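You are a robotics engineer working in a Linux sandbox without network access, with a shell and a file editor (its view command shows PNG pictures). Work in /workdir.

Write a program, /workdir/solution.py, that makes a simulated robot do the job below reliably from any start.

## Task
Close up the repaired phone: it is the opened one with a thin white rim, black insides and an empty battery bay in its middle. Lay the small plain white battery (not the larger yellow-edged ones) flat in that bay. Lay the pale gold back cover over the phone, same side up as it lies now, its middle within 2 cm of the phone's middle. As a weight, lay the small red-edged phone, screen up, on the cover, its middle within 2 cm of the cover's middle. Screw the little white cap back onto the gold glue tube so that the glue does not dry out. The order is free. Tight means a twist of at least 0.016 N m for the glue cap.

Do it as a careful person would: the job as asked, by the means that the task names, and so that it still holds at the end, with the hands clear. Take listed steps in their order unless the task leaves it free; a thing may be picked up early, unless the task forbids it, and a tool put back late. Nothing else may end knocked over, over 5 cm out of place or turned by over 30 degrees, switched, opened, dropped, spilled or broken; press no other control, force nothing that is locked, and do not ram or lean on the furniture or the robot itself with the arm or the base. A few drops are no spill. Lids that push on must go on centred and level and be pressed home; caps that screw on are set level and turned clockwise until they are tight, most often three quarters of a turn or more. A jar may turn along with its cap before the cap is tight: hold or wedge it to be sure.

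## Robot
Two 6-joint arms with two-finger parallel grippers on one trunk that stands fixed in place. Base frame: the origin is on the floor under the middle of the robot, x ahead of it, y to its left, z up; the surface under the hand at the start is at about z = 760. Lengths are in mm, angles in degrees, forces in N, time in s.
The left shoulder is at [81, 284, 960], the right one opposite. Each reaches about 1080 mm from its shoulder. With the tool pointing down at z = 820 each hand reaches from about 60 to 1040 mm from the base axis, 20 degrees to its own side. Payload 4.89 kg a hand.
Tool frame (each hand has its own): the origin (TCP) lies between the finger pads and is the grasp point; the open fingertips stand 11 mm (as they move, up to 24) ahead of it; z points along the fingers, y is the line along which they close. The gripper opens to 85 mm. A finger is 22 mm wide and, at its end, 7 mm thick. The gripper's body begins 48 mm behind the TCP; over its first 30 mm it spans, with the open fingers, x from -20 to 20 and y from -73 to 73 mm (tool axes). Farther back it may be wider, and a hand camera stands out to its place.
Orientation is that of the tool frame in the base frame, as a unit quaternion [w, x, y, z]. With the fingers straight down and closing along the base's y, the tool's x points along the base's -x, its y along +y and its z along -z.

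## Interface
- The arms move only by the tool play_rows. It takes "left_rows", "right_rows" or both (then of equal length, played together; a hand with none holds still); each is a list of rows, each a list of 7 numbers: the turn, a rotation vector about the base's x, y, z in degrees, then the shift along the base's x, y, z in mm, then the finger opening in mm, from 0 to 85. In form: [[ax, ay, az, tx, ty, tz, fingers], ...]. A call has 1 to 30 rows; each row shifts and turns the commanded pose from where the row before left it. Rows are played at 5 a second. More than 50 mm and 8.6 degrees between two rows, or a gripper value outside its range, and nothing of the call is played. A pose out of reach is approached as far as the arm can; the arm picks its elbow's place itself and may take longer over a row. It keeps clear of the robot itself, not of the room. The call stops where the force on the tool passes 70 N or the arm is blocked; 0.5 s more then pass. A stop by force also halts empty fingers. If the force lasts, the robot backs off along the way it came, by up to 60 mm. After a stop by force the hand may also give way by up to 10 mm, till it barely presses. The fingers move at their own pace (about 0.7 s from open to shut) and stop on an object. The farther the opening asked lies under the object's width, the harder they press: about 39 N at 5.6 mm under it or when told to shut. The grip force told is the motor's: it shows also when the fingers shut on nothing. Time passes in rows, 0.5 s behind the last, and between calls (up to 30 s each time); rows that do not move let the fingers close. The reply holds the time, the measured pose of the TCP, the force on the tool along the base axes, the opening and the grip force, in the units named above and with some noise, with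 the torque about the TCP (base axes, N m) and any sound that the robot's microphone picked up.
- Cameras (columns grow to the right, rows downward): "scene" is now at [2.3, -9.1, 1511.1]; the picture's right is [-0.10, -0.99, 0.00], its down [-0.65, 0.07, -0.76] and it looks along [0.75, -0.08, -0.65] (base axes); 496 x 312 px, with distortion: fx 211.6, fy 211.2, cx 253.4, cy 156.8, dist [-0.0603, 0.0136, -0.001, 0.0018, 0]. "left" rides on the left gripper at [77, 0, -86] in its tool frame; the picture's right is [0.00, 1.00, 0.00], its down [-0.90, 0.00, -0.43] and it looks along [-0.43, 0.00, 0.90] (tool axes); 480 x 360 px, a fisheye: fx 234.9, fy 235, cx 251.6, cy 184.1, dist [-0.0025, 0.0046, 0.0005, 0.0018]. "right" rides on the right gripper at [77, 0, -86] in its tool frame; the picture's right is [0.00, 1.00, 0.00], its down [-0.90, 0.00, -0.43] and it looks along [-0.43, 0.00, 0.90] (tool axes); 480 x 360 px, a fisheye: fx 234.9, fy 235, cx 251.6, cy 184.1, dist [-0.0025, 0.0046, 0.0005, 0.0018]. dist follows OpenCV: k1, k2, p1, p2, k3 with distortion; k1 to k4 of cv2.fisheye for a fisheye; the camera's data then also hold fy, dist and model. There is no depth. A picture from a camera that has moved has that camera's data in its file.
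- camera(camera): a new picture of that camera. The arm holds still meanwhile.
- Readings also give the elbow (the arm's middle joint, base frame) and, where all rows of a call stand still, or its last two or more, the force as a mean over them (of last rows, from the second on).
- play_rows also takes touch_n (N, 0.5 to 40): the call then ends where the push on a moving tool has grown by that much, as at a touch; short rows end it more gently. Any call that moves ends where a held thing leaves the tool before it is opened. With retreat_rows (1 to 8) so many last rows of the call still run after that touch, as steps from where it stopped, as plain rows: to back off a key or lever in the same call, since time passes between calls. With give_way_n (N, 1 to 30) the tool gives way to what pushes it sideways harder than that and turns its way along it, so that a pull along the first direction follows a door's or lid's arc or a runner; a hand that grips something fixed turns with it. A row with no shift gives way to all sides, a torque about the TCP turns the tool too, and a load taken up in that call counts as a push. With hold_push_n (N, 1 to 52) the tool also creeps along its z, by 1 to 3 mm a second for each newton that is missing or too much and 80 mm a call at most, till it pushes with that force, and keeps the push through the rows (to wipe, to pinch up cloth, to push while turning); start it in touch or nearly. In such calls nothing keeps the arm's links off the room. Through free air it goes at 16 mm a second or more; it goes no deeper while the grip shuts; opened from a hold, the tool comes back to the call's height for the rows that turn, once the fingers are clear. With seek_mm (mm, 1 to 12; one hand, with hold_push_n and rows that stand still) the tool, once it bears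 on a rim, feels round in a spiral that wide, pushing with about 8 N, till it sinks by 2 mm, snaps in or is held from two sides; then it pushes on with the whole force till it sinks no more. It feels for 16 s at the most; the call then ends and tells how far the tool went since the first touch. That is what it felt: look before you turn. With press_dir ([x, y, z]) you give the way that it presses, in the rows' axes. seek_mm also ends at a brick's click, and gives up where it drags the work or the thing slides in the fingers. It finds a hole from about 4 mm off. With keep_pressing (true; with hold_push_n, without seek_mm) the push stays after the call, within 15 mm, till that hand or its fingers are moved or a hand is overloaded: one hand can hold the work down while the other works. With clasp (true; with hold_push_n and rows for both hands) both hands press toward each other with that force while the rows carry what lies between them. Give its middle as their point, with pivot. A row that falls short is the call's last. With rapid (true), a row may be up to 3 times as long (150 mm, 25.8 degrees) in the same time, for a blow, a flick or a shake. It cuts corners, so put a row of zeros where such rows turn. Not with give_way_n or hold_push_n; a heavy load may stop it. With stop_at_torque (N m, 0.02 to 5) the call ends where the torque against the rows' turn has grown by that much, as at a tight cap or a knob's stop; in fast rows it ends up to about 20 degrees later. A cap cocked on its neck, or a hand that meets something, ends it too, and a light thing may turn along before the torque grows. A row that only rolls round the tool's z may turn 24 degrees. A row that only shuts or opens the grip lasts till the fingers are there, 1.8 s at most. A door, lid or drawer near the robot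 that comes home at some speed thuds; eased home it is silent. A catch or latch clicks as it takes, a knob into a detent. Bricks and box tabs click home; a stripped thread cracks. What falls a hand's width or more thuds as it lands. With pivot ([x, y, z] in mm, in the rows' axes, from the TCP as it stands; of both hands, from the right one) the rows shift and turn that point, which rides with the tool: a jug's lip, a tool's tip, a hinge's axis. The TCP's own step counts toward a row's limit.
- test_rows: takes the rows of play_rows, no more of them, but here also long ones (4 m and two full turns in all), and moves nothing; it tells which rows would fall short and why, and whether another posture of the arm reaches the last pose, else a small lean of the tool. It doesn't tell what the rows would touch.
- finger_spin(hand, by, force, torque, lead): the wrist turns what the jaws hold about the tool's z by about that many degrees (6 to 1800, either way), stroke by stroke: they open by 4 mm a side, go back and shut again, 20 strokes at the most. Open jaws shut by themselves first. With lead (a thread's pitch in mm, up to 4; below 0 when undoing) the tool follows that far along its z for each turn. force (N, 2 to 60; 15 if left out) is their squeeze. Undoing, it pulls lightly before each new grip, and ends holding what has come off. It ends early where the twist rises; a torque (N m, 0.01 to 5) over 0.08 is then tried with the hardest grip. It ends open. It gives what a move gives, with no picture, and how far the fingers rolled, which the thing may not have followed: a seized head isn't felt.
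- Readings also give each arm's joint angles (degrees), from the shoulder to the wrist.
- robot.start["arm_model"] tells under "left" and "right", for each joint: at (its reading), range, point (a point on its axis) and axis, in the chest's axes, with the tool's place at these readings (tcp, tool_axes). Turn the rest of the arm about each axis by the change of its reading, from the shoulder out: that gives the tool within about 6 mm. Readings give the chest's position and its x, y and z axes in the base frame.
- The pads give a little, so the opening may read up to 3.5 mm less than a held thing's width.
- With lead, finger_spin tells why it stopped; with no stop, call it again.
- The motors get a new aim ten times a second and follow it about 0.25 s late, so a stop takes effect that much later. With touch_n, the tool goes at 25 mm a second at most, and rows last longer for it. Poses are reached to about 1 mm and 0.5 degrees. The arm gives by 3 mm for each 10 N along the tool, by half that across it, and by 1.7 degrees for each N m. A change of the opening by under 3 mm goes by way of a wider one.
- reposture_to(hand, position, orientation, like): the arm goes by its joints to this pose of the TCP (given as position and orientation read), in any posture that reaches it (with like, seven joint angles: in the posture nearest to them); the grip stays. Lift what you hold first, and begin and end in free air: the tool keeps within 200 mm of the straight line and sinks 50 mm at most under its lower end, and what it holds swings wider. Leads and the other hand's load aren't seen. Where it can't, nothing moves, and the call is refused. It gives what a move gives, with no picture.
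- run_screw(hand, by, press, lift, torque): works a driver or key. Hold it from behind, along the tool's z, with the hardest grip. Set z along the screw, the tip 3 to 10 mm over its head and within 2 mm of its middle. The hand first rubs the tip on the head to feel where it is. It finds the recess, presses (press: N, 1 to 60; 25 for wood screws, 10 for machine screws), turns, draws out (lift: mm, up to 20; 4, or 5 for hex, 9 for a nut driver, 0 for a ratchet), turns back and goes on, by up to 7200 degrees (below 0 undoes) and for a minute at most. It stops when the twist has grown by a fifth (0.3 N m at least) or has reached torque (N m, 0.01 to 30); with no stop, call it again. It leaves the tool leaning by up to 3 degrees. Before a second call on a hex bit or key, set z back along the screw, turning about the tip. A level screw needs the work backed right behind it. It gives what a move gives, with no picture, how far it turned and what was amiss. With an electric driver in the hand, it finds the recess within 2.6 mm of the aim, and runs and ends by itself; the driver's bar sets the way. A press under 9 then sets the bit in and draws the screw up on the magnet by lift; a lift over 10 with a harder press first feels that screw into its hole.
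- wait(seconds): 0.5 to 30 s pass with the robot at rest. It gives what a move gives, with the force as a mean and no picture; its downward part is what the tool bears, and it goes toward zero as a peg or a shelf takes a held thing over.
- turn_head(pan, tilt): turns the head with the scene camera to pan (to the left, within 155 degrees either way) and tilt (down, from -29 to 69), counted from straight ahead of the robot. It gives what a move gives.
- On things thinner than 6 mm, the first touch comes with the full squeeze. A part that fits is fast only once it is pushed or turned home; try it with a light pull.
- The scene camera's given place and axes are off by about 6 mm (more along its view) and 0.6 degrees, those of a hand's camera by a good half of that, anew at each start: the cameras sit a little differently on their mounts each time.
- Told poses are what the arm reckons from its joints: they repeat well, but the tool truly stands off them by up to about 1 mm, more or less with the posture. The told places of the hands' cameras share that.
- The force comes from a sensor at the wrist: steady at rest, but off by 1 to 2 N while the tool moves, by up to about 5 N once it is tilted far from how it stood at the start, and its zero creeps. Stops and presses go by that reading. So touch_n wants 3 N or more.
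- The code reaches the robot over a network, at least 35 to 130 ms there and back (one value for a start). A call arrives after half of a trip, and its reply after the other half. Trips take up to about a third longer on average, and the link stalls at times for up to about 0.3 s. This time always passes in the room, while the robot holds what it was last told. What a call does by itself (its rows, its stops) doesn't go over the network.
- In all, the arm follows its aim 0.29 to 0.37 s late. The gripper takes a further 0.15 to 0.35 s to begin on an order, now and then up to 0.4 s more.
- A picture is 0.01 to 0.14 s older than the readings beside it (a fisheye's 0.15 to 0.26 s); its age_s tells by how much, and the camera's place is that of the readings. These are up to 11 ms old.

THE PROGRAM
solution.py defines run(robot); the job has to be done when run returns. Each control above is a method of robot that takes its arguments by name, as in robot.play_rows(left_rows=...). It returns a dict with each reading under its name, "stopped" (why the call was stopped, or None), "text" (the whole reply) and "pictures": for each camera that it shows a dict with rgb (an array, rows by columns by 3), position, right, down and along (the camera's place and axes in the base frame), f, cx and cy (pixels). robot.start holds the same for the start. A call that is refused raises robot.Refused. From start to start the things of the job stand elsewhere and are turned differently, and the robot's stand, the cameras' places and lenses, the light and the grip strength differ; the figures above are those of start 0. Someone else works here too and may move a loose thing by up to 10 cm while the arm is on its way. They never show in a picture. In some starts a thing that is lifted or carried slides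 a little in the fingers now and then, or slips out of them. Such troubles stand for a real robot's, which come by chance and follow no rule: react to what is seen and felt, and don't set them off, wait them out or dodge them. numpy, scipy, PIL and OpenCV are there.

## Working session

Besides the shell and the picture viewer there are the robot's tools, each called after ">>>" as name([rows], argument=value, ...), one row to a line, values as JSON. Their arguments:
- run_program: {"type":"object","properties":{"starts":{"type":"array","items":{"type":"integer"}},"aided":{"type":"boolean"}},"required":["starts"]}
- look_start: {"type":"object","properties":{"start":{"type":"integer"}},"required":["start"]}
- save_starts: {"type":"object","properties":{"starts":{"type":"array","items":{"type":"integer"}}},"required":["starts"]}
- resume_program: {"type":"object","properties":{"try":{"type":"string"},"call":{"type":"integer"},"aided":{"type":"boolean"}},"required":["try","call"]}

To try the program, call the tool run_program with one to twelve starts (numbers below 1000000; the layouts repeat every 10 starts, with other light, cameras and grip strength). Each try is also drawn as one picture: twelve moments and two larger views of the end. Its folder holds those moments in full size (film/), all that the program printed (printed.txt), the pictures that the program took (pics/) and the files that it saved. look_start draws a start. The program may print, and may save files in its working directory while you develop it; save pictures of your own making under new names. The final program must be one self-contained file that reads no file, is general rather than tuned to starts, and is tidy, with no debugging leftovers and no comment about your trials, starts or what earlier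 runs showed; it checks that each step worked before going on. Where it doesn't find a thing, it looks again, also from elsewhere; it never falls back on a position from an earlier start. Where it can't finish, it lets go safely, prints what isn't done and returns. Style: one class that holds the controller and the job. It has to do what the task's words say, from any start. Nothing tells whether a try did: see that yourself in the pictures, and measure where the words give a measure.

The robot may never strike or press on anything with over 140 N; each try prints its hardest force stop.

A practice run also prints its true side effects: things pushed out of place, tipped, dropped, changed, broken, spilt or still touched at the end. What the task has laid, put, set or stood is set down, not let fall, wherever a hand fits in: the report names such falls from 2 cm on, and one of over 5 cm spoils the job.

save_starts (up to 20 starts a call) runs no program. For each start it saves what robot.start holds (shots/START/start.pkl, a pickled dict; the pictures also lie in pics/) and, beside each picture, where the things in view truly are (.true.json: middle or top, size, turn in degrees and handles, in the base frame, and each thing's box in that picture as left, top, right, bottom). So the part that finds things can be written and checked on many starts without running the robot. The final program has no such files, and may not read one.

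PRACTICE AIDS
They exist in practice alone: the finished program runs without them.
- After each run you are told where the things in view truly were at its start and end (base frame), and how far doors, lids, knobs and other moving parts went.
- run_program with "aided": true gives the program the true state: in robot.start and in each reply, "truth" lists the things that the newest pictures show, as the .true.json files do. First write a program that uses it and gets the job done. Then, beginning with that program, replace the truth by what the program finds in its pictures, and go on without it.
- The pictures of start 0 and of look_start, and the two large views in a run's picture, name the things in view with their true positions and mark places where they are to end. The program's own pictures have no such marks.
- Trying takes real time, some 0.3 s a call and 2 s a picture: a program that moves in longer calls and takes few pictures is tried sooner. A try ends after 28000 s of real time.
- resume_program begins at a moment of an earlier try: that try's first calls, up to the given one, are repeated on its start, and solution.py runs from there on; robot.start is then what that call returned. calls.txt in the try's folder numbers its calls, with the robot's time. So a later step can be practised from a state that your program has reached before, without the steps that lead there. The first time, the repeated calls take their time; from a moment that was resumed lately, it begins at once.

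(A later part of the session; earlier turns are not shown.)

```bash
cd /workdir; cat src/p1.py
```

```text
"""Close up the repaired phone and screw the cap back onto the glue tube.

Lengths are in mm and angles in degrees. A pose is a 4 x 4 matrix in the base frame. A thing's own
frame has its origin under its middle, x along its length and z up as it normally lies.
"""
from collections import namedtuple
from itertools import product

import cv2
import numpy as np
from scipy.optimize import least_squares
from scipy.spatial.transform import Rotation

AHEAD, UP = np.array([1.0, 0.0, 0.0]), np.array([0.0, 0.0, 1.0])
CAMERA_AT, CAMERA_ALONG = np.array([77.0, 0.0, -86.0]), np.array([-0.43, 0.0, 0.903])  # in the tool frame


# ---------------------------------------------------------------------------------------- poses

def pose(at=(0, 0, 0), yaw=0.0, pitch=0.0, roll=0.0):
    out = np.eye(4)
    out[:3, :3] = Rotation.from_euler('ZYX', [yaw, pitch, roll], degrees=True).as_matrix()
    out[:3, 3] = at
    return out


def downward(at, yaw=0.0, pitch=0.0):
    """A tool pose with the fingers down. At yaw 0 the camera is on the robot's side."""
    return pose(at, yaw, 180.0 + pitch)


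def shifted(frame, by):
    return pose(by) @ frame


def apply(frame, points):
    return np.asarray(points, float) @ frame[:3, :3].T + frame[:3, 3]


def relative(frame, other):
    return np.linalg.inv(frame) @ other


def heading(vector):
    return float(np.degrees(np.arctan2(vector[1], vector[0])))


def wrap(angle):
    return (angle + 180.0) % 360.0 - 180.0


def angle_between(a, b):
    return float(np.degrees(np.arccos(np.clip(np.dot(a, b), -1.0, 1.0))))


def tilt(frame):
    return angle_between(frame[:3, 2], UP)


def apart(a, b):
    """Level distance between the origins of two poses."""
    return float(np.linalg.norm(a[:2, 3] - b[:2, 3]))


def levelled(frame):
    return pose(frame[:3, 3], heading(frame[:3, 0]))


def unit(vectors):
    return vectors / (np.linalg.norm(vectors, axis=-1, keepdims=True) + 1e-9)


def fingertip(opening):
    """How far the fingertips stand ahead of the TCP: they swing on links of 57 mm."""
    return np.sqrt(57.0 ** 2 - (opening / 2 - 6.0) ** 2) - 33.0


# --------------------------------------------------------------------- what the things look like

# Colour classes as ranges of lightness, red less green, and green less blue (see colour_map).
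COLOURS = {
    'white': ((125, 999), (-8, 11), (-12, 6)),
    'beige': ((85, 999), (0, 22), (5, 25)),
    'pale': ((85, 999), (-4, 22), (-4, 25)),
    'dark': ((0, 100), (-12, 24), (-16, 20)),
    'grey': ((0, 999), (-10, 22), (-14, 18)),
    'gold': ((45, 999), (3, 70), (22, 115)),
    'blue': ((20, 150), (-14, 22), (-60, -7)),
    'reddish': ((20, 999), (24, 999), (-60, 110)),
    'red': ((30, 999), (85, 999), (-45, 15)),
}

# How red, green and blue change across an edge, outward. ANY stands for an unknown background.
ANY = (0.0, 0.0, 0.0)
LIGHTER, DARKER = (0.58, 0.58, 0.58), (-0.58, -0.58, -0.58)
YELLOWER, BLUER = (0.5, 0.3, -0.8), (-0.5, -0.3, 0.8)
REDDER, PALER = (0.82, -0.41, -0.41), (0.3, 0.5, 0.8)

# An edge point shows while the cosine between its `facing` and the way to the camera is in range.
ALWAYS, FACING, SQUARELY, GRAZING, AVERTED = (-2, 2), (0, 2), (0.45, 2), (-0.1, 0.1), (-2, 0)

# lies: the ways in which it can rest, each as its pose on a surface and the colour zones on show.
Thing = namedtuple('Thing', 'name size lies edges')


def zone(colour, z, *boxes):
    """Sample points of one colour, in boxes (x0, x1, y0, y1) at height z."""
    def spread(low, high):
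        return np.linspace(low, high, int(min(5, 1 + (high - low) // 3)))
    return colour, np.array([(x, y, z) for x0, x1, y0, y1 in boxes
                             for x in spread(x0, x1) for y in spread(y0, y1)], float)


def frame_boxes(x, y):
    return (-x, x, y, y), (-x, x, -y, -y), (x, x, -y, y), (-x, -x, -y, y)


def edge_rows(points, tangent, outward, facing, shown, change):
    """Edge points, one row each: place, tangent, outward, facing, range shown, colour change, reach."""
    parts = (points, tangent, outward, facing, shown, change, [np.inf])
    return np.hstack([np.broadcast_to(p, (len(points), np.shape(p)[-1])) for p in parts])


def faint(edges):
    """Edges beside a stronger one: they are sought only once the pose is nearly known."""
    return np.column_stack([edges[:, :-1], np.full(len(edges), 1.5)])


def line(a, b, change, shown=ALWAYS, facing=None):
    """An edge from a to b; outward is to the right of that way."""
    a, b = np.array(a, float), np.array(b, float)
    count = max(3, int(np.linalg.norm(b - a) / 2.5))
    along = unit(b - a)
    outward = unit(np.cross(along, UP))
    points = a + np.outer((np.arange(count) + 0.5) / count, b - a)
    return edge_rows(points, along, outward, outward if facing is None else facing, shown, change)


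def box(x0, x1, y0, y1, z, change, shown=ALWAYS, corner=1.0):
    c = corner
    return np.vstack([line((x0 + c, y0, z), (x1 - c, y0, z), change, shown),
                      line((x1, y0 + c, z), (x1, y1 - c, z), change, shown),
                      line((x1 - c, y1, z), (x0 + c, y1, z), change, shown),
                      line((x0, y1 - c, z), (x0, y0 + c, z), change, shown)])


def spokes(axis, count):
    first = unit(np.cross(axis, (0.0, 1.0, 0.0)))
    turn = np.arange(count)[:, None] * 2 * np.pi / count
    return np.cos(turn) * first + np.sin(turn) * np.cross(axis, first)


def ring(centre, radius, change, shown=ALWAYS, facing=None, count=24):
    """A level round edge; outward is away from its middle."""
    out = spokes(UP, count)
    return edge_rows(centre + radius * out, np.cross(UP, out), out, out if facing is None else facing,
                     shown, change)


def band(centre, radius, change, axis):
    """The border of a band round a cylinder; outward is along the axis."""
    out = spokes(axis, 32)
    return edge_rows(centre + radius * out, np.cross(axis, out), axis, out, SQUARELY, change)


def flanks(a, b, radius_a, radius_b, change):
    """The outline of a cone between two points of its axis."""
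    a, b = np.array(a, float), np.array(b, float)
    out = spokes(unit(b - a), 32)
    ends = a + radius_a * out, b + radius_b * out
    along = unit(ends[1] - ends[0])
    facing = unit(out - along * np.sum(out * along, axis=1, keepdims=True))
    shares = np.linspace(0, 1, max(3, int(np.linalg.norm(b - a) / 2)))
    return np.vstack([edge_rows(ends[0] + s * (ends[1] - ends[0]), along, out, facing, GRAZING, change)
                      for s in shares])


BATTERY = Thing('battery', (64, 58, 4), [(pose(), [
    zone('white', 4, (-27, 22, -24, 24)),
    zone('gold', 4, (29.5, 29.5, -14, 25)),
    zone('white', 4, (-28, -28, -25, 25), (-28, 22, -25, -25), (-28, 22, 25, 25)),
    zone('edge', 4, *frame_boxes(32, 29)),
])], np.vstack([
    box(-32, 31.6, -28.8, 28.8, 4, ANY, AVERTED), box(-32, 31.4, -28.8, 28.8, 0, ANY, FACING),
    line((27.7, -26, 4), (27.7, 26, 4), YELLOWER),
]))

COVER = Thing('back cover', (140, 73, 6), [(pose(), [
    zone('pale', 1, (-30, 16, -26, 26)),
    zone('dark', 1, (-55.5, -55.5, -16, 16)),
    zone('beige', 1, (24, 50, -27, 27), (-47, -39, -27, 27), (62, 62, -8, 27)),
    zone('edge', 6, *frame_boxes(70, 36.5)),
])], np.vstack([
    box(-70, 70, -36.5, 36.5, 3, ANY, FACING, 9), faint(box(-70, 70, -36.5, 36.5, 6, ANY, AVERTED, 9)),
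    box(-67.7, 67.7, -34.2, 34.2, 2.5, DARKER, (-2, -0.14), 9), box(-59.4, -52, -21.4, 21.4, 1, LIGHTER),
]))

RED_PHONE = Thing('red phone', (114, 62, 10), [(pose(), [
    zone('grey', 10, (-48, 48, -23, 23)),
    zone('dark', 10, *frame_boxes(50, 24.5)),
    zone('reddish', 10, *frame_boxes(57, 31)),
    zone('edge', 10, *frame_boxes(55, 29)),
])], np.vstack([
    box(-55, 55, -29, 29, 10, REDDER), faint(box(-43.5, 47, -25.3, 25.3, 10, DARKER)),
    faint(line((49.6, -5, 10), (49.6, 5, 10), LIGHTER)), faint(line((51.8, -5, 10), (51.8, 5, 10), DARKER)),
]))

OPENED_PHONE = Thing('opened phone', (148, 75, 7), [(pose(), [
    zone('grey', 7, (-48, 12, 0, 18)),
    zone('dark', 7, (19, 31, -28, 28), (36, 56, -26, -13), (36, 48, 13, 28)),
    zone('beige', 7, (42, 48, -2, 4)),
    zone('dark', 7, (-68, -57, -25, 2)),
    zone('edge', 7, *frame_boxes(72, 35.5)),
])], np.vstack([
    line((18, -35.3, 7), (64, -35.3, 7), LIGHTER), line((64, 35.3, 7), (18, 35.3, 7), LIGHTER),
    line((-66, -35.3, 7), (-54, -35.3, 7), LIGHTER), line((-54, 35.3, 7), (-66, 35.3, 7), LIGHTER),
    line((72, -27, 7), (72, 27, 7), LIGHTER), line((-52.5, -33, 7), (-52.5, 33, 7), LIGHTER),
    box(-68, -57, 7.5, 22.5, 7, DARKER), ring((45, 0.7, 7), 8, DARKER, count=12),
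]))

TUBE = Thing('glue tube', (94, 24, 18), [(pose(), [
    zone('blue', 2.5, (-34.5, -34.5, -9, 9)),
    zone('white', 1.5, (-43, -43, -9, 9)),
    zone('gold', 5, (-27, -27, -9, 9)),
    zone('pale', 15, (-10, 14, -5.5, -5.5), (-10, 14, 5.5, 5.5)),
    zone('blue', 16.5, (23, 23, -5, 5)),
]), (pose((0, 0, 14), pitch=-8, roll=180), [
    zone('blue', 0, (-34.5, -34.5, -9, 9)),
    zone('white', 0, (-43, -43, -9, 9)),
    zone('gold', 0, (-26, 14, -6, 6)),
    zone('blue', 1, (23, 23, -5, 5)),
])], np.vstack([
    line((-46.7, 12, 1), (-46.7, -12, 1), ANY), line((-39.1, -11, 1), (-39.1, 11, 1), DARKER),
    line((-46, -13.4, 1), (-32, -13, 1), ANY), line((-32, 13, 1), (-46, 13.4, 1), ANY),
    line((-30.2, -9, 3.3), (-30.2, 9, 3.3), YELLOWER, SQUARELY, UP),
    line((-30.2, -9, 0), (-30.2, 9, 0), YELLOWER, SQUARELY, -UP),
    line((-23.8, -6, 6.6), (-23.8, 6, 6.6), PALER, SQUARELY, UP),
    line((-5, 7.6, 12.8), (16, 7, 14.3), PALER, SQUARELY, (0, 0.5, 0.87)),
    line((16, -7, 14.3), (-5, -7.6, 12.8), PALER, SQUARELY, (0, -0.5, 0.87)),
    band((20.4, 0, 9), 8.8, BLUER, AHEAD), band((25.7, 0, 9), 8.8, YELLOWER, AHEAD),
    flanks((12, 0, 9), (25, 0, 9), 9.7, 9.1, ANY), flanks((31, 0, 9), (34, 0, 9), 3.1, 3.1, LIGHTER),
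]))

# The tube's shoulder and neck as seen from its tip. The origin is where the cap's rim comes to rest.
NOZZLE = Thing('nozzle', (19, 19, 17), [], np.vstack([
    ring((0, 0, -3.7), 9.1, ANY, count=32),
    ring((0, 0, 0.5), 3.2, LIGHTER, FACING), ring((0, 0, 4), 3.2, LIGHTER, AVERTED),
]))

CAP = Thing('glue cap', (12, 12, 21), [(pose(), [
    zone('white', 21, (-1.5, 1.5, -1.5, 1.5)),
    zone('vivid', 21, *frame_boxes(21, 21)),
    zone('edge', 21, *frame_boxes(4.2, 4.2)),
]), (pose((-10, 0, 6), pitch=93.4), [
    ('white', np.array([(-4, y, z) for y in (-1.5, 1.5) for z in (3, 8, 13, 18)], float)),
    ('vivid', np.array([(0, y, z) for y in (-11, 11) for z in (0, 7, 14, 21)], float)),
    ('vivid', np.array([(0, y, z) for y in (-4, 0, 4) for z in (-7, 28)], float)),
    ('edge', np.array([(0, y, z) for y in (-5.5, 5.5) for z in (3, 8, 13, 18)], float)),
])], np.vstack([
    ring((0, 0, 21), 4.2, DARKER, SQUARELY, UP), ring((0, 0, 21), 4.2, ANY, FACING),
    ring((0, 0, 0), 6, ANY, FACING),
    flanks((0, 0, 1), (0, 0, 8), 6, 5.7, ANY), flanks((0, 0, 13), (0, 0, 20), 4.6, 4.2, ANY),
]))


# ------------------------------------------------------------------------------------- pictures

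# rgb and colour: the picture; eye: the camera's true pose; lens: focal lengths, centre, distortion;
# tool: the pose of the hand that carries the camera.
View = namedtuple('View', 'rgb colour eye lens tool opening')


def colour_map(rgb):
    total = rgb.sum(axis=2) + 30.0
    return np.dstack([rgb.mean(axis=2), 300 * (rgb[..., 0] - rgb[..., 1]) / total,
                      300 * (rgb[..., 1] - rgb[..., 2]) / total])


def make_view(picture, tool, opening):
    eye = np.eye(4)
    axes = np.array([picture['right'], picture['down'], picture['along']], float).T
    eye[:3, :3] = Rotation.from_matrix(axes).as_matrix()
    eye[:3, 3] = picture['position']
    lens = (np.array([picture['f'], picture['fy']]), np.array([picture['cx'], picture['cy']]),
            np.r_[np.asarray(picture['dist'], float)[3::-1], 1.0])
    rgb = cv2.GaussianBlur(np.asarray(picture['rgb'], np.float32), (0, 0), 0.6)
    return View(rgb, colour_map(rgb), eye, lens, tool, opening)


def nudge(six):
    """The pose for a shift and a rotation vector."""
    out = np.eye(4)
    out[:3, :3] = Rotation.from_rotvec(six[3:6], degrees=True).as_matrix()
    out[:3, 3] = six[:3]
    return out


def project(view, points):
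    focal, centre, bend = view.lens
    q = (points - view.eye[:3, 3]) @ view.eye[:3, :3]
    off = np.hypot(q[..., 0], q[..., 1]) + 1e-9
    angle = np.arctan2(off, q[..., 2])
    return q[..., :2] * (angle * np.polyval(bend, angle ** 2) / off)[..., None] * focal + centre


def on_level(view, pixels, z):
    """Where the rays through these pixels meet the height z."""
    focal, centre, bend = view.lens
    flat = (pixels - centre) / focal
    angle = bent = np.linalg.norm(flat, axis=-1, keepdims=True)
    for _ in range(5):
        angle = bent / np.polyval(bend, angle ** 2)
    rays = np.concatenate([unit(flat) * np.sin(angle), np.cos(angle)], axis=-1) @ view.eye[:3, :3].T
    return view.eye[:3, 3] + rays * ((z - view.eye[2, 3]) / rays[..., 2:])


def sample(image, pixels):
    grid = np.asarray(pixels, np.float32)
    grid = grid if grid.ndim == 3 else grid[None]
    out = cv2.remap(image, grid[..., 0], grid[..., 1], cv2.INTER_LINEAR, borderMode=cv2.BORDER_REPLICATE)
    return out if np.ndim(pixels) == 3 else out[0]


def in_sight(view, points, covers=()):
    """Which points are in the picture and hidden neither by the hand nor by (thing, pose) covers."""
    pixels = project(view, points)
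    rows, columns = view.rgb.shape[:2]
    seen = ((pixels > 3) & (pixels < (columns - 4, rows - 4))).all(axis=-1)
    seen &= np.linalg.norm(pixels - view.lens[1], axis=-1) < 0.99 * view.lens[0][0]

    def crossings(frame, axis, value):
        back = np.linalg.inv(frame)
        eye, local = apply(back, view.eye[:3, 3]), apply(back, points)
        share = (value - eye[axis]) / (local[..., axis] - eye[axis] + 1e-9)
        return eye + share[..., None] * (local - eye), (share > 0) & (share < 1)

    for x in (11.0, -11.0):
        hit, before = crossings(view.tool, 0, x)
        finger = (hit[..., 2] < fingertip(view.opening) + 1) & (np.abs(hit[..., 1]) > view.opening / 2 + 0.5)
        seen &= ~(before & (finger | (hit[..., 2] < -48)))
    for thing, frame in covers:
        for z in (0.0, thing.size[2]):
            hit, before = crossings(frame, 2, z)
            seen &= ~(before & (np.abs(hit[..., :2]) < np.array(thing.size[:2]) / 2 + 2).all(axis=-1))
    return seen


def plan_grid(centre, z, reach, step):
    """A square of points at height z; rows run along the base's x and columns along its y."""
    span = np.arange(-reach, reach + step / 2, step)
    x, y = np.meshgrid(centre[0] + span, centre[1] + span, indexing='ij')
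    return np.dstack([x, y, np.full_like(x, z)])


def likeness(colour, name):
    """How well pixels of a colour map fit a colour class, from 0 to 1."""
    if name == 'vivid':
        return 1.0 - likeness(colour, 'grey')
    low, high = np.array(COLOURS[name], np.float32).T
    beyond = np.maximum(0, np.maximum(low - colour, colour - high)) / np.float32((25, 5, 4))
    return np.exp(-0.5 * np.sum(beyond ** 2, axis=-1))


def edge_map(rgb):
    """Edge strength from 0 to 1 in a plan of 2 mm to the pixel."""
    slope = np.hypot(cv2.Sobel(rgb, -1, 1, 0), cv2.Sobel(rgb, -1, 0, 1)).max(axis=2) / 8
    return np.clip(cv2.dilate(slope, np.ones((2, 2))) / (0.12 * (rgb.max(axis=2) + 40)), 0, 1)


def search(view, thing, level, centre, reach, count=4):
    """The poses, resting on `level`, at which the thing's colour zones fit best, with their scores."""
    step, found = 2.0, []
    margin = int((np.hypot(*thing.size[:2]) / 2 + 25) / step)
    for rest, zones in thing.lies:
        zones, maps = [(name, apply(rest, points)) for name, points in zones], []
        for name, points in zones:
            grid = plan_grid(centre, level + points[:, 2].mean(), reach + margin * step, step)
            pixels = project(view, grid)
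            fitness = (edge_map(sample(view.rgb, pixels)) if name == 'edge'
                       else likeness(sample(view.colour, pixels), name))
            maps.append(np.where(in_sight(view, grid), fitness, 0.3).astype(np.float32).ravel())
        seeds = np.zeros(grid.shape[:2], bool)
        stride = 1 if thing.size[1] < 30 else 2
        seeds[margin:-margin:stride, margin:-margin:stride] = True
        seeds, rows = np.flatnonzero(seeds & in_sight(view, grid)), []
        for yaw in range(0, 360, 6):
            places, score = seeds, np.ones(len(seeds))
            for (_, points), fitness in zip(zones, maps):
                cells = np.rint(apply(pose(yaw=yaw), points)[:, :2] / step).astype(int)
                share = fitness[places[:, None] + cells @ (len(grid), 1)].mean(axis=1)
                places, score = places[share > 0.15], (score * share)[share > 0.15]
            rows.append(np.column_stack([score ** (1 / len(zones)), grid.reshape(-1, 3)[places, :2],
                                         np.full(len(score), yaw)]))
        rows = np.vstack(rows)
        for _ in range(count):
            if len(rows) and rows[:, 0].max() > 0.35:
                score, x, y, yaw = rows[rows[:, 0].argmax()]
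                found.append((score, pose((x, y, level), yaw) @ rest))
                far = np.hypot(rows[:, 1] - x, rows[:, 2] - y) > max(15, thing.size[1] / 3)
                rows = rows[far | (np.abs(wrap(rows[:, 3] - yaw)) > 40) & (thing is not CAP)]
    return sorted(found, key=lambda item: -item[0])


def lie_of(thing, frame):
    """The way of resting that is nearest to a pose: its pose on a surface and its colour zones."""
    return max(thing.lies, key=lambda lie: lie[0][2, :3] @ frame[2, :3])


def zone_score(view, thing, frame, covers=()):
    """How well the colours at a pose are the thing's, from 0 to 1."""
    shares = []
    for name, points in lie_of(thing, frame)[1]:
        points = apply(frame, points)
        seen = in_sight(view, points, covers)
        if name != 'edge' and seen.any():
            shares.append(likeness(sample(view.colour, project(view, points[seen])), name).mean())
    return float(np.prod(shares) ** (1 / len(shares))) if shares else 0.0


def find_edges(view, edges, frame, covers, reach):
    """Look across each visible model edge for the real one, up to `reach` mm away.

    Gives the model points, their normals and targets in the picture, and the edges' strengths.
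    """
    points = apply(frame, edges[:, 0:3])
    tangent, outward, facing = (edges[:, i:i + 3] @ frame[:3, :3].T for i in (3, 6, 9))
    cosine = np.sum(unit(view.eye[:3, 3] - points) * facing, axis=1)
    keep = (cosine >= edges[:, 12]) & (cosine < edges[:, 13]) & (reach <= edges[:, 17])
    keep &= in_sight(view, points, covers)
    if not keep.any():
        return np.zeros((0, 3)), np.zeros((0, 2)), np.zeros((0, 2)), np.zeros(0)
    points, tangent, outward, change = points[keep], tangent[keep], outward[keep], edges[keep, 14:17]
    pixels = project(view, points)
    along = unit(project(view, points + 0.1 * tangent) - pixels)
    normal = along[:, ::-1] * (1, -1)
    normal *= np.sign(np.sum(normal * (project(view, points + 0.1 * outward) - pixels), axis=1))[:, None]
    width = max(1.5, reach * view.lens[0][0] / np.linalg.norm(points - view.eye[:3, 3], axis=1).mean())
    steps = np.arange(-np.ceil(2 * width) - 3, np.ceil(2 * width) + 4) / 2
    across = pixels[:, None] + steps[None, :, None] * normal[:, None]
    profile = sum(sample(view.rgb, across + k * along[:, None]) for k in (-1, 0, 1)) / 3
    slope, steps = profile[:, 4:] - profile[:, :-4], steps[2:-2]
    slope /= profile.max(axis=(1, 2))[:, None, None] + 40
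    response = np.where(change.any(axis=1)[:, None], np.einsum('nsc,nc->ns', slope, change),
                        np.linalg.norm(slope, axis=2))
    before, middle, after = response[:, :-2], response[:, 1:-1], response[:, 2:]
    peaks = np.where((middle >= before) & (middle > after), np.maximum(middle, 0), 0)
    i, k = np.arange(len(points)), (peaks * np.exp(-(steps[1:-1] / width) ** 2)).argmax(axis=1)
    bend = np.minimum(before[i, k] + after[i, k] - 2 * middle[i, k], -1e-6)
    offset = steps[1:-1][k] + np.clip(0.25 * (before[i, k] - after[i, k]) / bend, -0.25, 0.25)
    return edges[keep, 0:3], normal, pixels + offset[:, None] * normal, peaks[i, k]


def fit(views, thing, guess, slack, covers=(), reach=6.0):
    """Fit a thing's edges to pictures. Gives its pose and the share of its edges that were met.

    `slack` tells how far the guess may be off: three shifts and three turns, in the thing's axes.
    """
    slack, six = np.asarray(slack, float), np.zeros(6)

    def misses(values):
        frame = guess @ nudge(values)
        return np.concatenate([np.sum((project(view, apply(frame, points)) - target) * normal, axis=1)
                               for view, (points, normal, target, _) in zip(views, matches)])

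    for within in (reach, reach, 0.6 * reach, 0.4 * reach, 1.2, 1.0):
        matches = [find_edges(view, thing.edges, guess @ nudge(six), covers, within) for view in views]
        strength = np.concatenate([match[3] for match in matches])
        if len(strength) < 12:
            continue
        for _ in range(3):
            miss = misses(six)
            slopes = np.column_stack([(misses(six + 0.01 * axis) - miss) / 0.01 for axis in np.eye(6)])
            weight = np.clip(strength / 0.1, 0, 1) / (1 + (miss / (0.5 * within)) ** 2)
            normal_matrix = slopes.T @ (weight[:, None] * slopes) + np.diag(4 / slack ** 2)
            six = six - np.linalg.solve(normal_matrix, slopes.T @ (weight * miss) + 4 * six / slack ** 2)
    met = (np.abs(misses(six)) < 0.9) & (strength > 0.03)
    return guess @ nudge(six), met.sum() / max(len(met), 24)


def fit_about(views, thing, guess, slack, spread, covers=()):
    """Like fit, but also from eight starts that lie `spread` away, for a thing that may have shifted."""
    results = [fit(views, thing, guess @ pose((x, y, 0)), slack, covers, 0.7 * spread)
               for x in (0, -spread, spread) for y in (0, -spread, spread)]
    return max(results, key=lambda result: result[1] - 0.01 * apart(result[0], guess))


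def colour_share(views, points, name):
    """How much of what the pictures show at these points is of one colour class, from 0 to 1."""
    shown = [sample(view.colour, project(view, points))[in_sight(view, points)] for view in views]
    return float(likeness(np.vstack(shown), name).sum() / max(1, sum(map(len, shown))))


FLAT = (8, 8, 0.5, 0.3, 0.3, 8)  # the slack for a thing that lies flat at a known height


def recognise(views, thing, guess, levels, covers):
    """How well a thing fits close pictures, from 0 to 1, and its best pose there, near a guess.

    Where it fits about as well lying flat on the first of the levels, that is its pose.
    """
    def rated(frame, met):
        return met * np.mean([zone_score(view, thing, frame, covers) for view in views]), frame

    found = [item for level in levels for item in search(views[0], thing, level, guess[:3, 3], 110, 3)]
    starts = [guess] + [start for _, start in sorted(found, key=lambda item: -item[0])[:6]]
    slack = (8, 8, 8) + (1 if thing is CAP else 10,) * 3
    score, frame = max((rated(*fit(views, thing, fit(views[:1], thing, start, slack, covers)[0], slack, covers))
                        for start in starts), key=lambda result: result[0])
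    rest = lie_of(thing, frame)[0]
    ground = frame @ np.linalg.inv(rest)
    ground = pose((*ground[:2, 3], levels[0]), heading(ground[:3, 0]))
    flat_score, flat = rated(*fit(views, thing, ground @ rest, FLAT, covers, 3.0))
    if flat_score > score - 0.08:
        return flat_score, levelled(flat @ np.linalg.inv(rest)) @ rest
    return score, frame


def cloth_border(view, centre, bearing):
    """The red cloth's straight border at a bearing from a spot: a pose whose x points off it, or None."""
    grid = apply(pose(centre, bearing), plan_grid((250, 0), 0, 300, 2.0))
    seen, colour = in_sight(view, grid), sample(view.colour, project(view, grid))
    red = seen & (likeness(colour, 'red') > 0.5)
    red &= colour[..., 0] > 0.65 * colour[red, 0].sum() / max(1, red.sum())  # not the curtain's dark hem
    red = cv2.morphologyEx(red.astype(np.uint8), cv2.MORPH_OPEN, np.ones((5, 5)))
    last, columns = len(red) - 1 - red[::-1].argmax(axis=0), np.arange(len(red))
    ends = grid[last, columns][red.any(axis=0) & seen[np.minimum(last + 8, len(red) - 1), columns]]

    def support(border):
        return np.sum(np.exp(-((ends - border[:3, 3]) @ border[:3, 0] / 4) ** 2))

    borders = [pose(end, bearing + turn) for end in ends[::5] for turn in range(-35, 36)]
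    return max((border for border in borders if support(border) > 50), key=support, default=None)


def cloth_matches(views, centre, level, within):
    """Pixels that show the same spot of the patterned cloth: rows of view, view, pixel, pixel."""
    grid, half, rows = plan_grid(centre, level, 220, 1.0), 12, []
    plans = [np.ascontiguousarray(sample(view.colour, project(view, grid))[..., 1:]) for view in views]
    wide = half + within
    free = [cv2.erode(in_sight(view, grid).astype(np.uint8), np.ones((2 * wide + 5,) * 2), borderValue=0)
            for view in views]
    for i, plan in enumerate(plans[:-1]):
        vivid = cv2.blur(np.abs(plan).sum(axis=2), (2 * half + 1,) * 2) > 70
        corners = cv2.goodFeaturesToTrack(plan[..., 0].copy(), 150, 0.02, 12, mask=free[i] & vivid, blockSize=11)
        for c, r in [] if corners is None else corners[:, 0].astype(int):
            patch = plan[r - half:r + half + 1, c - half:c + half + 1]
            for j in (j for j in range(i + 1, len(views)) if free[j][r, c]):
                window = plans[j][r - wide:r + wide + 1, c - wide:c + wide + 1]
                score = cv2.matchTemplate(window, patch, cv2.TM_CCOEFF_NORMED)
                a, b = np.unravel_index(score.argmax(), score.shape)
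                if score[a, b] < 0.93 or min(a, b) == 0 or max(a, b) == 2 * within:
                    continue
                s = score[a - 1:a + 2, b - 1:b + 2].astype(float)
                mixed = (s[2, 2] + s[0, 0] - s[0, 2] - s[2, 0]) / 4
                bend = [[s[2, 1] + s[0, 1] - 2 * s[1, 1], mixed], [mixed, s[1, 2] + s[1, 0] - 2 * s[1, 1]]]
                fine = np.linalg.pinv(bend) @ [(s[2, 1] - s[0, 1]) / 2, (s[1, 2] - s[1, 0]) / 2]
                moved = grid[r, c] + (a - within - fine[0], b - within - fine[1], 0)
                rows.append((i, j, *project(views[i], grid[r, c]), *project(views[j], moved)))
    return np.array(rows).reshape(-1, 6)


def calibrate(views, centre, level, doubt):
    """How a hand camera truly sits on its mount, and the table's height, from views of the cloth.

    `doubt` tells how far the given height may be off. Gives the correction to the told camera
    pose, the height, and how many matches agree with them.
    """
    def corrected(values):
        return [view._replace(eye=view.eye @ nudge(values)) for view in views]

    def height(values):
        return level + doubt * values[6]

    def misses(values):
        spots = np.zeros((2, len(rows), 3))
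        for i, view in enumerate(corrected(values)):
            for end in (0, 1):
                mine = rows[:, end] == i
                spots[end, mine] = on_level(view, rows[mine, 2 + 2 * end:4 + 2 * end], height(values))
        return np.r_[(spots[0] - spots[1])[:, :2].ravel(), values / (20, 20, 20, 2, 2, 2, 1)]

    seven = np.zeros(7)
    for within in (16, 4):
        rows = cloth_matches(corrected(seven), centre, height(seven), within)
        seven = least_squares(misses, seven, loss='soft_l1').x
        seven = least_squares(misses, seven, loss='cauchy', f_scale=0.4).x
    agreed = int(np.sum(np.abs(misses(seven)[:-7]).reshape(-1, 2).max(axis=1, initial=0) < 0.6))
    return nudge(seven), height(seven), agreed
```

```bash
cd /workdir; sed -n 1,400p src/p2.py
```

```text
# ------------------------------------------------------------------------------ arms and grasps

SIDES = {'left': 1, 'right': -1}
OTHER = {'left': 'right', 'right': 'left'}

# spare: the reach that is left; swing and roll: the first and last joints' angles; bulges: the
# places where the forearm, wrist and hand stand out the most.
Arm = namedtuple('Arm', 'spare swing roll bulges')


def yaw_of(tool):
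    return heading(tool[:3, 1]) - 90.0


def arm_at(hand, tool):
    """How an arm stands at a tool pose."""
    side, shoulder = SIDES[hand], np.array([60.0, 420.0 * SIDES[hand], 960.0])
    wrist = tool[:3, 3] - 242 * tool[:3, 2] - shoulder
    swing = heading(wrist) + side * np.degrees(np.arcsin(134 / max(134, np.hypot(*wrist[:2]))))
    ahead, across = pose(yaw=swing)[:3, :2].T
    link = unit(np.cross(tool[:3, 2], across))
    forearm = wrist - 100 * link
    bulges = np.vstack([shoulder + forearm + 127 * side * across, shoulder + wrist,
                        apply(tool, [(50, 0, -86), (0, 15, -60), (0, -15, -60)])])
    spare = 817 - np.hypot(forearm @ ahead, forearm[2])
    return Arm(spare, swing, heading(-link @ tool[:3, :3]), bulges)


def spin_between(hand, start, goal):
    """The change of yaw between two tool poses, the way round that the wrist's range allows."""
    before, after = arm_at(hand, start), arm_at(hand, goal)
    rough = after.swing + after.roll - before.swing - before.roll
    return rough + wrap(yaw_of(goal) - yaw_of(start) - rough)


def steps_between(hand, start, goal, step):
    """The turns and shifts, one row each, that lead straight from one tool pose to another."""
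    leans = [Rotation.from_matrix((pose(yaw=-yaw_of(tool)) @ tool)[:3, :3]) for tool in (start, goal)]
    spin, bend = spin_between(hand, start, goal), (leans[1] * leans[0].inv()).as_rotvec(degrees=True)
    shift = goal[:3, 3] - start[:3, 3]
    count = int(max(np.linalg.norm(shift) / step, (abs(spin) + np.linalg.norm(bend)) / 8)) + 1
    shares = np.linspace(0, 1, count + 1)[:, None]
    turns = (Rotation.from_rotvec((yaw_of(start) + shares * spin) * UP, degrees=True)
             * Rotation.from_rotvec(shares * bend, degrees=True))
    return [[*turn, *shift / count] for turn in (turns[1:] * turns[:-1].inv()).as_rotvec(degrees=True)]


def raised(frame, height):
    return shifted(frame, UP * max(0.0, height - frame[2, 3]))


def corners(thing, frame):
    return apply(frame, [np.multiply(thing.size, (x, y, z))
                         for x in (-0.5, 0.5) for y in (-0.5, 0.5) for z in (0, 1)])


def gap_to(thing, frame, points):
    """The level distance from a thing's outline to the nearest of some points."""
    to_flat = np.linalg.inv(pose(corners(thing, frame).mean(axis=0), heading(frame[:3, 0])))
    half = np.abs(apply(to_flat, corners(thing, frame))[:, :2]).max(axis=0)
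    beyond = np.abs(apply(to_flat, points)[:, :2]) - half
    return float(np.linalg.norm(np.maximum(beyond, 0), axis=1).min())


def finger_prints(tool, opening):
    """Points on the ends of the open fingers."""
    return apply(tool, [(x, side * (opening / 2 + y), fingertip(opening))
                        for x in (-11, 0, 11) for y in (0, 9) for side in (-1, 1)])


# tool: the hand's pose in the thing's frame; width: the thing's there; opening and shut: what the
# fingers are told before and after; tips: how high they end over the surface; cost: less is better.
Grasp = namedtuple('Grasp', 'tool width opening shut tips cost')


def pinches(yaws, places, leans, width, gaps, shut, tips, cost=0.0):
    """Grasps from above, at places along a thing. The first place, lean and gap are the best."""
    found = []
    for yaw, place, lean, gap in product(yaws, places, leans, gaps):
        along = place * (-1 if yaw == 180 else 1) - 7 * np.sign(lean)  # a leaning finger grips with a corner
        end = downward((along, 0, tips + 11 * abs(np.sin(np.radians(lean)))), pitch=lean)
        found.append(Grasp(pose(yaw=yaw) @ end @ pose(-UP * fingertip(width)), width, min(85, width + gap),
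                           shut, tips, cost + abs(place - places[0]) / 2 + abs(lean) + gaps[0] - gap))
    return found


def grasps(thing, frame):
    """The ways to take hold of a thing that rests at a pose."""
    leans = (0, 15, -15, 25, -25)
    if thing is BATTERY:
        return (pinches((0, 180), (0, -9, 9, -18, 18), leans, 58, (16, 8), 50, 0.3)
                + pinches((90, -90), (0, -9, 9, -18, 18), leans, 64, (16, 8), 56, 0.3, cost=6))
    if thing is COVER:
        return pinches((0, 180), (0, -12, 12, -24, 24, -40, 40), leans, 73, (12, 7), 65, 0.8)
    if thing is RED_PHONE:  # its power key is on one side, 20 mm ahead of the middle
        return pinches((0, 180), (-4, -12, -20, -28), leans, 62, (16, 8), 54, 2.0)
    from_rest = np.linalg.inv(lie_of(thing, frame)[0])
    if thing is TUBE:
        found = pinches((180,), (10,), (0,), 22, (24, 14), 17, 0.5)
    elif tilt(frame) < 45:
        found = pinches(range(0, 360, 30), (0,), (0,), 10, (26, 14), 6, 7.0)
    else:  # a lying cap is taken aslant, so that it can be stood up with the hand aslant the other way
        found = pinches((0,), (2.5,), (55,), 10, (26, 14), 6, 0.5)
    return [grasp._replace(tool=from_rest @ grasp.tool) for grasp in found]


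# -------------------------------------------------------------------------------------- the job

class Trouble(Exception):
    """A step did not work. The job goes on from what the cameras show afterwards."""


Hold = namedtuple('Hold', 'thing inside grasp')  # inside: the thing's pose in the tool frame

# Where a thing belongs on its base, and by how many mm and degrees of tilt it may be off.
Seat = namedtuple('Seat', 'base frame off tilt')

THINGS = (OPENED_PHONE, BATTERY, COVER, RED_PHONE, TUBE, CAP)
SEATS = {BATTERY.name: Seat(OPENED_PHONE, pose((-18.5, -1, 4)), 3.5, 2.5),
         COVER.name: Seat(OPENED_PHONE, pose((0, 0, 7.5)), 8.0, 5.0),
         RED_PHONE.name: Seat(COVER, pose((0, 0, 1)), 9.0, 7.0)}
NECK = pose((30, 0, 9), pitch=90)  # the closed cap in the tube's frame
MIDDLE = {'left': (620, 220), 'right': (620, -80)}  # of each hand's part of the table
SWEEP = {'left': ((560, 140), (860, 140), (880, 350), (560, 350)),
         'right': ((560, -220), (800, -220), (780, -40), (560, -40))}
MAT = 12.0  # the work mat's thickness
HOVER = 72.0  # the height of an empty hand's way over the table


class Job:
    """Finds the things with the hand cameras, stacks the phone's parts and caps the glue tube."""

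    def __init__(self, robot):
        self.robot = robot
        self.readings = dict(robot.start)
        self.grip = {hand: 85.0 for hand in SIDES}
        self.mount = {hand: np.eye(4) for hand in SIDES}
        self.held, self.parked = {}, set()
        self.table = 760.0
        self.curtain = self.table_edge = None
        self.margin = 72.0  # what the arms' bulges keep from the curtain
        self.overview, self.closeups = [], []  # the latest pictures from high up and from close by
        self.places = {}  # where each thing that is not held was seen last, by name
        self.fallen = []  # things that have slipped and have not been seen since
        self.missed = {}  # tool poses at which a thing could not be grasped, by name
        self.tube_home = None
        self.cap_tight = False

    # ----- moving

    def tool(self, hand):
        w, x, y, z = self.readings[hand + '_orientation']
        out = pose(self.readings[hand + '_position'])
        out[:3, :3] = Rotation.from_quat((x, y, z, w)).as_matrix()
        return out

    def held_pose(self, hand):
        return self.tool(hand) @ self.held[hand].inside

    def clearance(self, hand, tool):
        """How much more room than it needs an arm has to the curtain."""
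        if self.curtain is None:
            return np.inf
        return -apply(np.linalg.inv(self.curtain), arm_at(hand, tool).bulges)[:, 0].max() - self.margin

    def reaches(self, hand, *tools):
        arms = [arm_at(hand, tool) for tool in tools]
        return (all(6 < arm.spare < 580 and abs(arm.roll) < 170 for arm in arms)
                and all(arm.bulges[0, 2] > self.table + 80 for arm in arms)
                and all(self.clearance(hand, tool) > 0 for tool in tools))

    def drawn_in(self, hand, tool):
        """A tool pose, drawn toward the middle of the hand's part of the table till the arm has room."""
        way = np.r_[MIDDLE[hand] - tool[:2, 3], 0.0]
        tools = [shifted(tool, share * way) for share in np.linspace(0, 1, 16)]
        return next((tool for tool in tools if self.reaches(hand, tool)), tools[-1])

    def call(self, control, **arguments):
        """Use one of the robot's controls and see that nothing was lost. Gives why it stopped."""
        try:
            self.readings.update(control(**arguments))
        except self.robot.Refused as refusal:
            raise Trouble(f'a move was refused: {refusal}') from None
        stopped = self.readings['stopped'] or ''
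        if 'left the tool' in stopped:
            self.readings.update(self.robot.wait(seconds=1.5))
        lost = [hand for hand, hold in self.held.items()
                if self.readings[hand + '_opening'] < (hold.grasp.width + hold.grasp.shut) / 2]
        for hand in lost:
            frame, thing = self.held_pose(hand), self.held.pop(hand).thing
            self.places[thing.name] = pose((*frame[:2, 3], self.table), heading(frame[:3, 0]))
            self.fallen.append(thing)
        if lost:
            raise Trouble(f'the {self.fallen[-1].name} slipped out of the fingers')
        if 'left the tool' in stopped:
            raise Trouble('something slid in the fingers')
        return stopped

    def play(self, hand, steps, **options):
        rows = [[*map(float, step), float(self.grip[hand])] for step in steps]
        self.parked.discard(hand)
        for i in range(0, len(rows), 30):
            stopped = self.call(self.robot.play_rows, **{hand + '_rows': rows[i:i + 30]}, **options)
            if stopped:
                return stopped
        return ''

    def move(self, hand, *goals, step=40.0, within=3.0):
        """Go through free air by way of these tool poses, and come to rest at the last."""
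        def miss(goal):
            error = relative(goal, self.tool(hand))
            turn = np.degrees(Rotation.from_matrix(error[:3, :3]).magnitude())
            return max(np.linalg.norm(error[:3, 3]), turn)

        for rest in (1, 2, 3):
            if max(map(miss, goals)) < within:
                return
            way = [self.tool(hand), *goals]
            steps = [s for a, b in zip(way, way[1:]) for s in steps_between(hand, a, b, step)]
            stopped = self.play(hand, steps + [np.zeros(6)] * rest)
            if 'blocked' in stopped and self.clearance(hand, self.tool(hand)) < 20:
                self.margin += 15
            if stopped:
                raise Trouble(f'the {hand} hand was stopped: {stopped}')
            goals = goals[-1:]
        if miss(goals[0]) > 3.0:
            raise Trouble(f'the {hand} hand cannot get to its pose')

    def travel(self, hand, goal, height=None):
        """Go up to a safe height, across, and down to the goal, with the other hand out of the way."""
        height = self.table + HOVER if height is None else height
        if OTHER[hand] not in self.held:
            self.park(OTHER[hand])
        self.move(hand, raised(self.tool(hand), height), raised(goal, height), goal)

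    def park(self, hand):
        if hand not in self.parked:
            self.move(hand, raised(self.tool(hand), self.table + HOVER))
            self.grip[hand] = 85.0
            self.move(hand, self.drawn_in(hand, downward((520, 400 * SIDES[hand], self.table + 260))))
            self.parked.add(hand)

    def fingers(self, hand, opening):
        self.grip[hand] = opening
        self.play(hand, [np.zeros(6)] * 3)

    def lower(self, hand, depth):
        """Go slowly down till the hand touches something. Tells whether it did."""
        count = int(abs(depth) / 1.2) + 1
        return bool(self.play(hand, [(0, 0, 0, 0, 0, -depth / count)] * count, touch_n=3))

    # ----- seeing

    def view(self, hand):
        picture = self.robot.camera(camera=hand)['pictures'][hand]
        view = make_view(picture, self.tool(hand), self.readings[hand + '_opening'])
        return view._replace(eye=view.eye @ self.mount[hand])

    def view_from(self, hand, tool):
        self.travel(hand, self.drawn_in(hand, tool))
        return self.view(hand)

    def view_of(self, hand, spot, distance, yaw, pitch):
        """A picture with a spot in its middle; at a pitch of 25 the camera looks straight down."""
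        turn = downward((0, 0, 0), yaw, pitch)
        return self.view_from(hand, shifted(turn, spot - apply(turn, CAMERA_AT + distance * CAMERA_ALONG)))

    def calibrate(self, hand):
        """Find how a hand's camera truly sits, and the table's height. Gives the pictures as taken."""
        views, spot = [], np.array([*MIDDLE[hand], self.table])
        self.mount[hand] = np.eye(4)
        for turn in (0, 40):
            views += [self.view_of(hand, spot, distance, yaw + turn, pitch) for distance, yaw, pitch in
                      ((260, 80, 0), (260, 0, 0), (260, 0, 25), (260, -80, 0), (200, -40, -10))]
            mount, level, agreed = calibrate(views, spot, self.table, 10.0)
            if agreed >= 60:
                self.mount[hand], self.table = mount, level
                self.overview += [view._replace(eye=view.eye @ mount) for view in views]
                return views
        raise Trouble(f'the {hand} camera could not be calibrated')

    def find_borders(self):
        """Find the curtain on the left and the table's near edge: the red cloth ends at both."""
        spot = np.array([*MIDDLE['left'], self.table])
        for x, height, yaw in ((-120, 300, 0), (-160, 380, 20), (-60, 380, -20)):
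            view = self.view_from('left', downward(spot + (x, 20, height), yaw))
            self.curtain, self.table_edge = cloth_border(view, spot, 90), cloth_border(view, spot, 180)
            if self.curtain is not None and self.table_edge is not None:
                return
        raise Trouble("the table's borders were not found")

    def feel_table(self, hand):
        """The table's height as the fingertips feel it at a free spot."""
        spot = self.free_spots(None, MIDDLE[hand])[0][:3, 3]
        self.grip[hand] = 40.0
        self.travel(hand, downward(spot + UP * (fingertip(40) + 24)))
        if not self.lower(hand, 34):
            raise Trouble('the table was not felt')
        return self.tool(hand)[2, 3] - fingertip(40)

    def sweep(self, hand, yaw=0.0):
        """Take pictures of this hand's part of the table."""
        self.overview += [self.view_from(hand, downward((x, y, self.table + 170), yaw)) for x, y in SWEEP[hand]]

    def covers(self, thing):
        """The things that may lie on this one and hide it, with their poses."""
        uppers = (BATTERY, COVER, RED_PHONE) if thing is OPENED_PHONE or thing is COVER else ()
        return [(upper, self.places[upper.name]) for upper in uppers
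                if upper is not thing and upper.name in self.places]

    def levels(self, thing):
        """The heights at which a thing may rest, the likeliest first."""
        if thing is OPENED_PHONE:
            return self.table + MAT, self.table
        return self.table, self.table + MAT + 5

    def candidates(self, thing, views, levels):
        """Likely poses of a thing in pictures from high up, the best first."""
        found, ranked, best = [], [], []
        for view, level in product(views, levels):
            centre = on_level(view, view.lens[1] - (0, 40), self.table)
            found += [(score, guess, view) for score, guess in search(view, thing, level, centre, 200, 2)
                      if in_sight(view, corners(thing, guess)).all()]
        for score, guess, view in sorted(found, key=lambda item: -item[0])[:16]:
            frame, met = fit([view], thing, guess, FLAT)
            colours = [zone_score(v, thing, frame) for v in views if in_sight(v, corners(thing, frame)).all()]
            ranked.append((score * met * np.mean(colours or 0.0), frame))
        for score, frame in sorted(ranked, key=lambda item: -item[0]):
            if score > 0.2 and all(apart(frame, other) > 30 for other in best):
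                best.append(frame)
        return best[:3]

    def look_closely(self, spot, turn):
        """Take two pictures of a spot from close by, with the hand turned by about `turn` from now."""
        options = []
        for hand, yaw, pitch in product(SIDES, range(0, 360, 20), (0, -25)):
            tools = [downward(spot, yaw, pitch) @ pose((x, y, -HOVER)) for x, y in ((-45, 30), (-20, -30))]
            if self.reaches(hand, *tools):
                crosses = SIDES[hand] * (spot[1] + 115) < 0
                spin = abs(spin_between(hand, self.tool(hand), tools[0]))
                options.append((abs(spin - turn) + 400 * crosses + 10 * abs(pitch), hand, tools))
        self.closeups = []
        if options:
            _, hand, tools = min(options, key=lambda option: option[0])
            self.travel(hand, tools[0])
            self.grip[hand] = 85.0
            for tool in tools:
                self.move(hand, tool)
                self.closeups.append(self.view(hand))

    def inspect(self, thing, guess):
        """Look for a thing from close by. Gives its pose, or None."""
        for turn in (0, 100):
            bottom = max(self.table, corners(thing, guess)[:, 2].min())
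            self.look_closely(np.r_[guess[:2, 3], bottom], turn)
            if not self.closeups:
                return None
            score, frame = recognise(self.closeups, thing, guess, self.levels(thing), self.covers(thing))
            if score > 0.45 and (turn or apart(frame, guess) < 30):
                return frame
            guess = frame if score > 0.25 else guess
        return None

    def guesses(self, thing):
        """Where to look for a thing: where it was, round about there, then all over the table."""
        if thing.name in self.places:
            last = self.places[thing.name]
            yield last
            hand, spot = 'left' if last[1, 3] > -115 else 'right', np.r_[last[:2, 3], self.table]
            views = [self.view_of(hand, spot, 260, yaw, 10) for yaw in (-45, 45)]
            yield from self.candidates(thing, views, self.levels(thing))
        for yaw in (40, -40):
            self.overview = []
            for hand in SIDES:
                self.sweep(hand, yaw)
            yield from self.candidates(thing, self.overview, self.levels(thing))

    def find(self, thing):
        for guess in self.guesses(thing):
            frame = self.inspect(thing, guess)
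            if frame is not None:
                self.places[thing.name] = frame
                return frame
        self.places.pop(thing.name, None)
        raise Trouble(f'the {thing.name} was not found')

    def survey(self):
        """Calibrate the cameras by sight and touch, and see roughly where the things are."""
        self.overview, views, levels = [], {}, []
        for hand in SIDES:
            views[hand] = self.calibrate(hand)
            if hand == 'left':
                self.find_borders()
            self.sweep(hand)
        for thing in THINGS:
            for frame in self.candidates(thing, self.overview, self.levels(thing)[:1])[:1]:
                self.places[thing.name] = frame
        for hand in reversed(SIDES):
```

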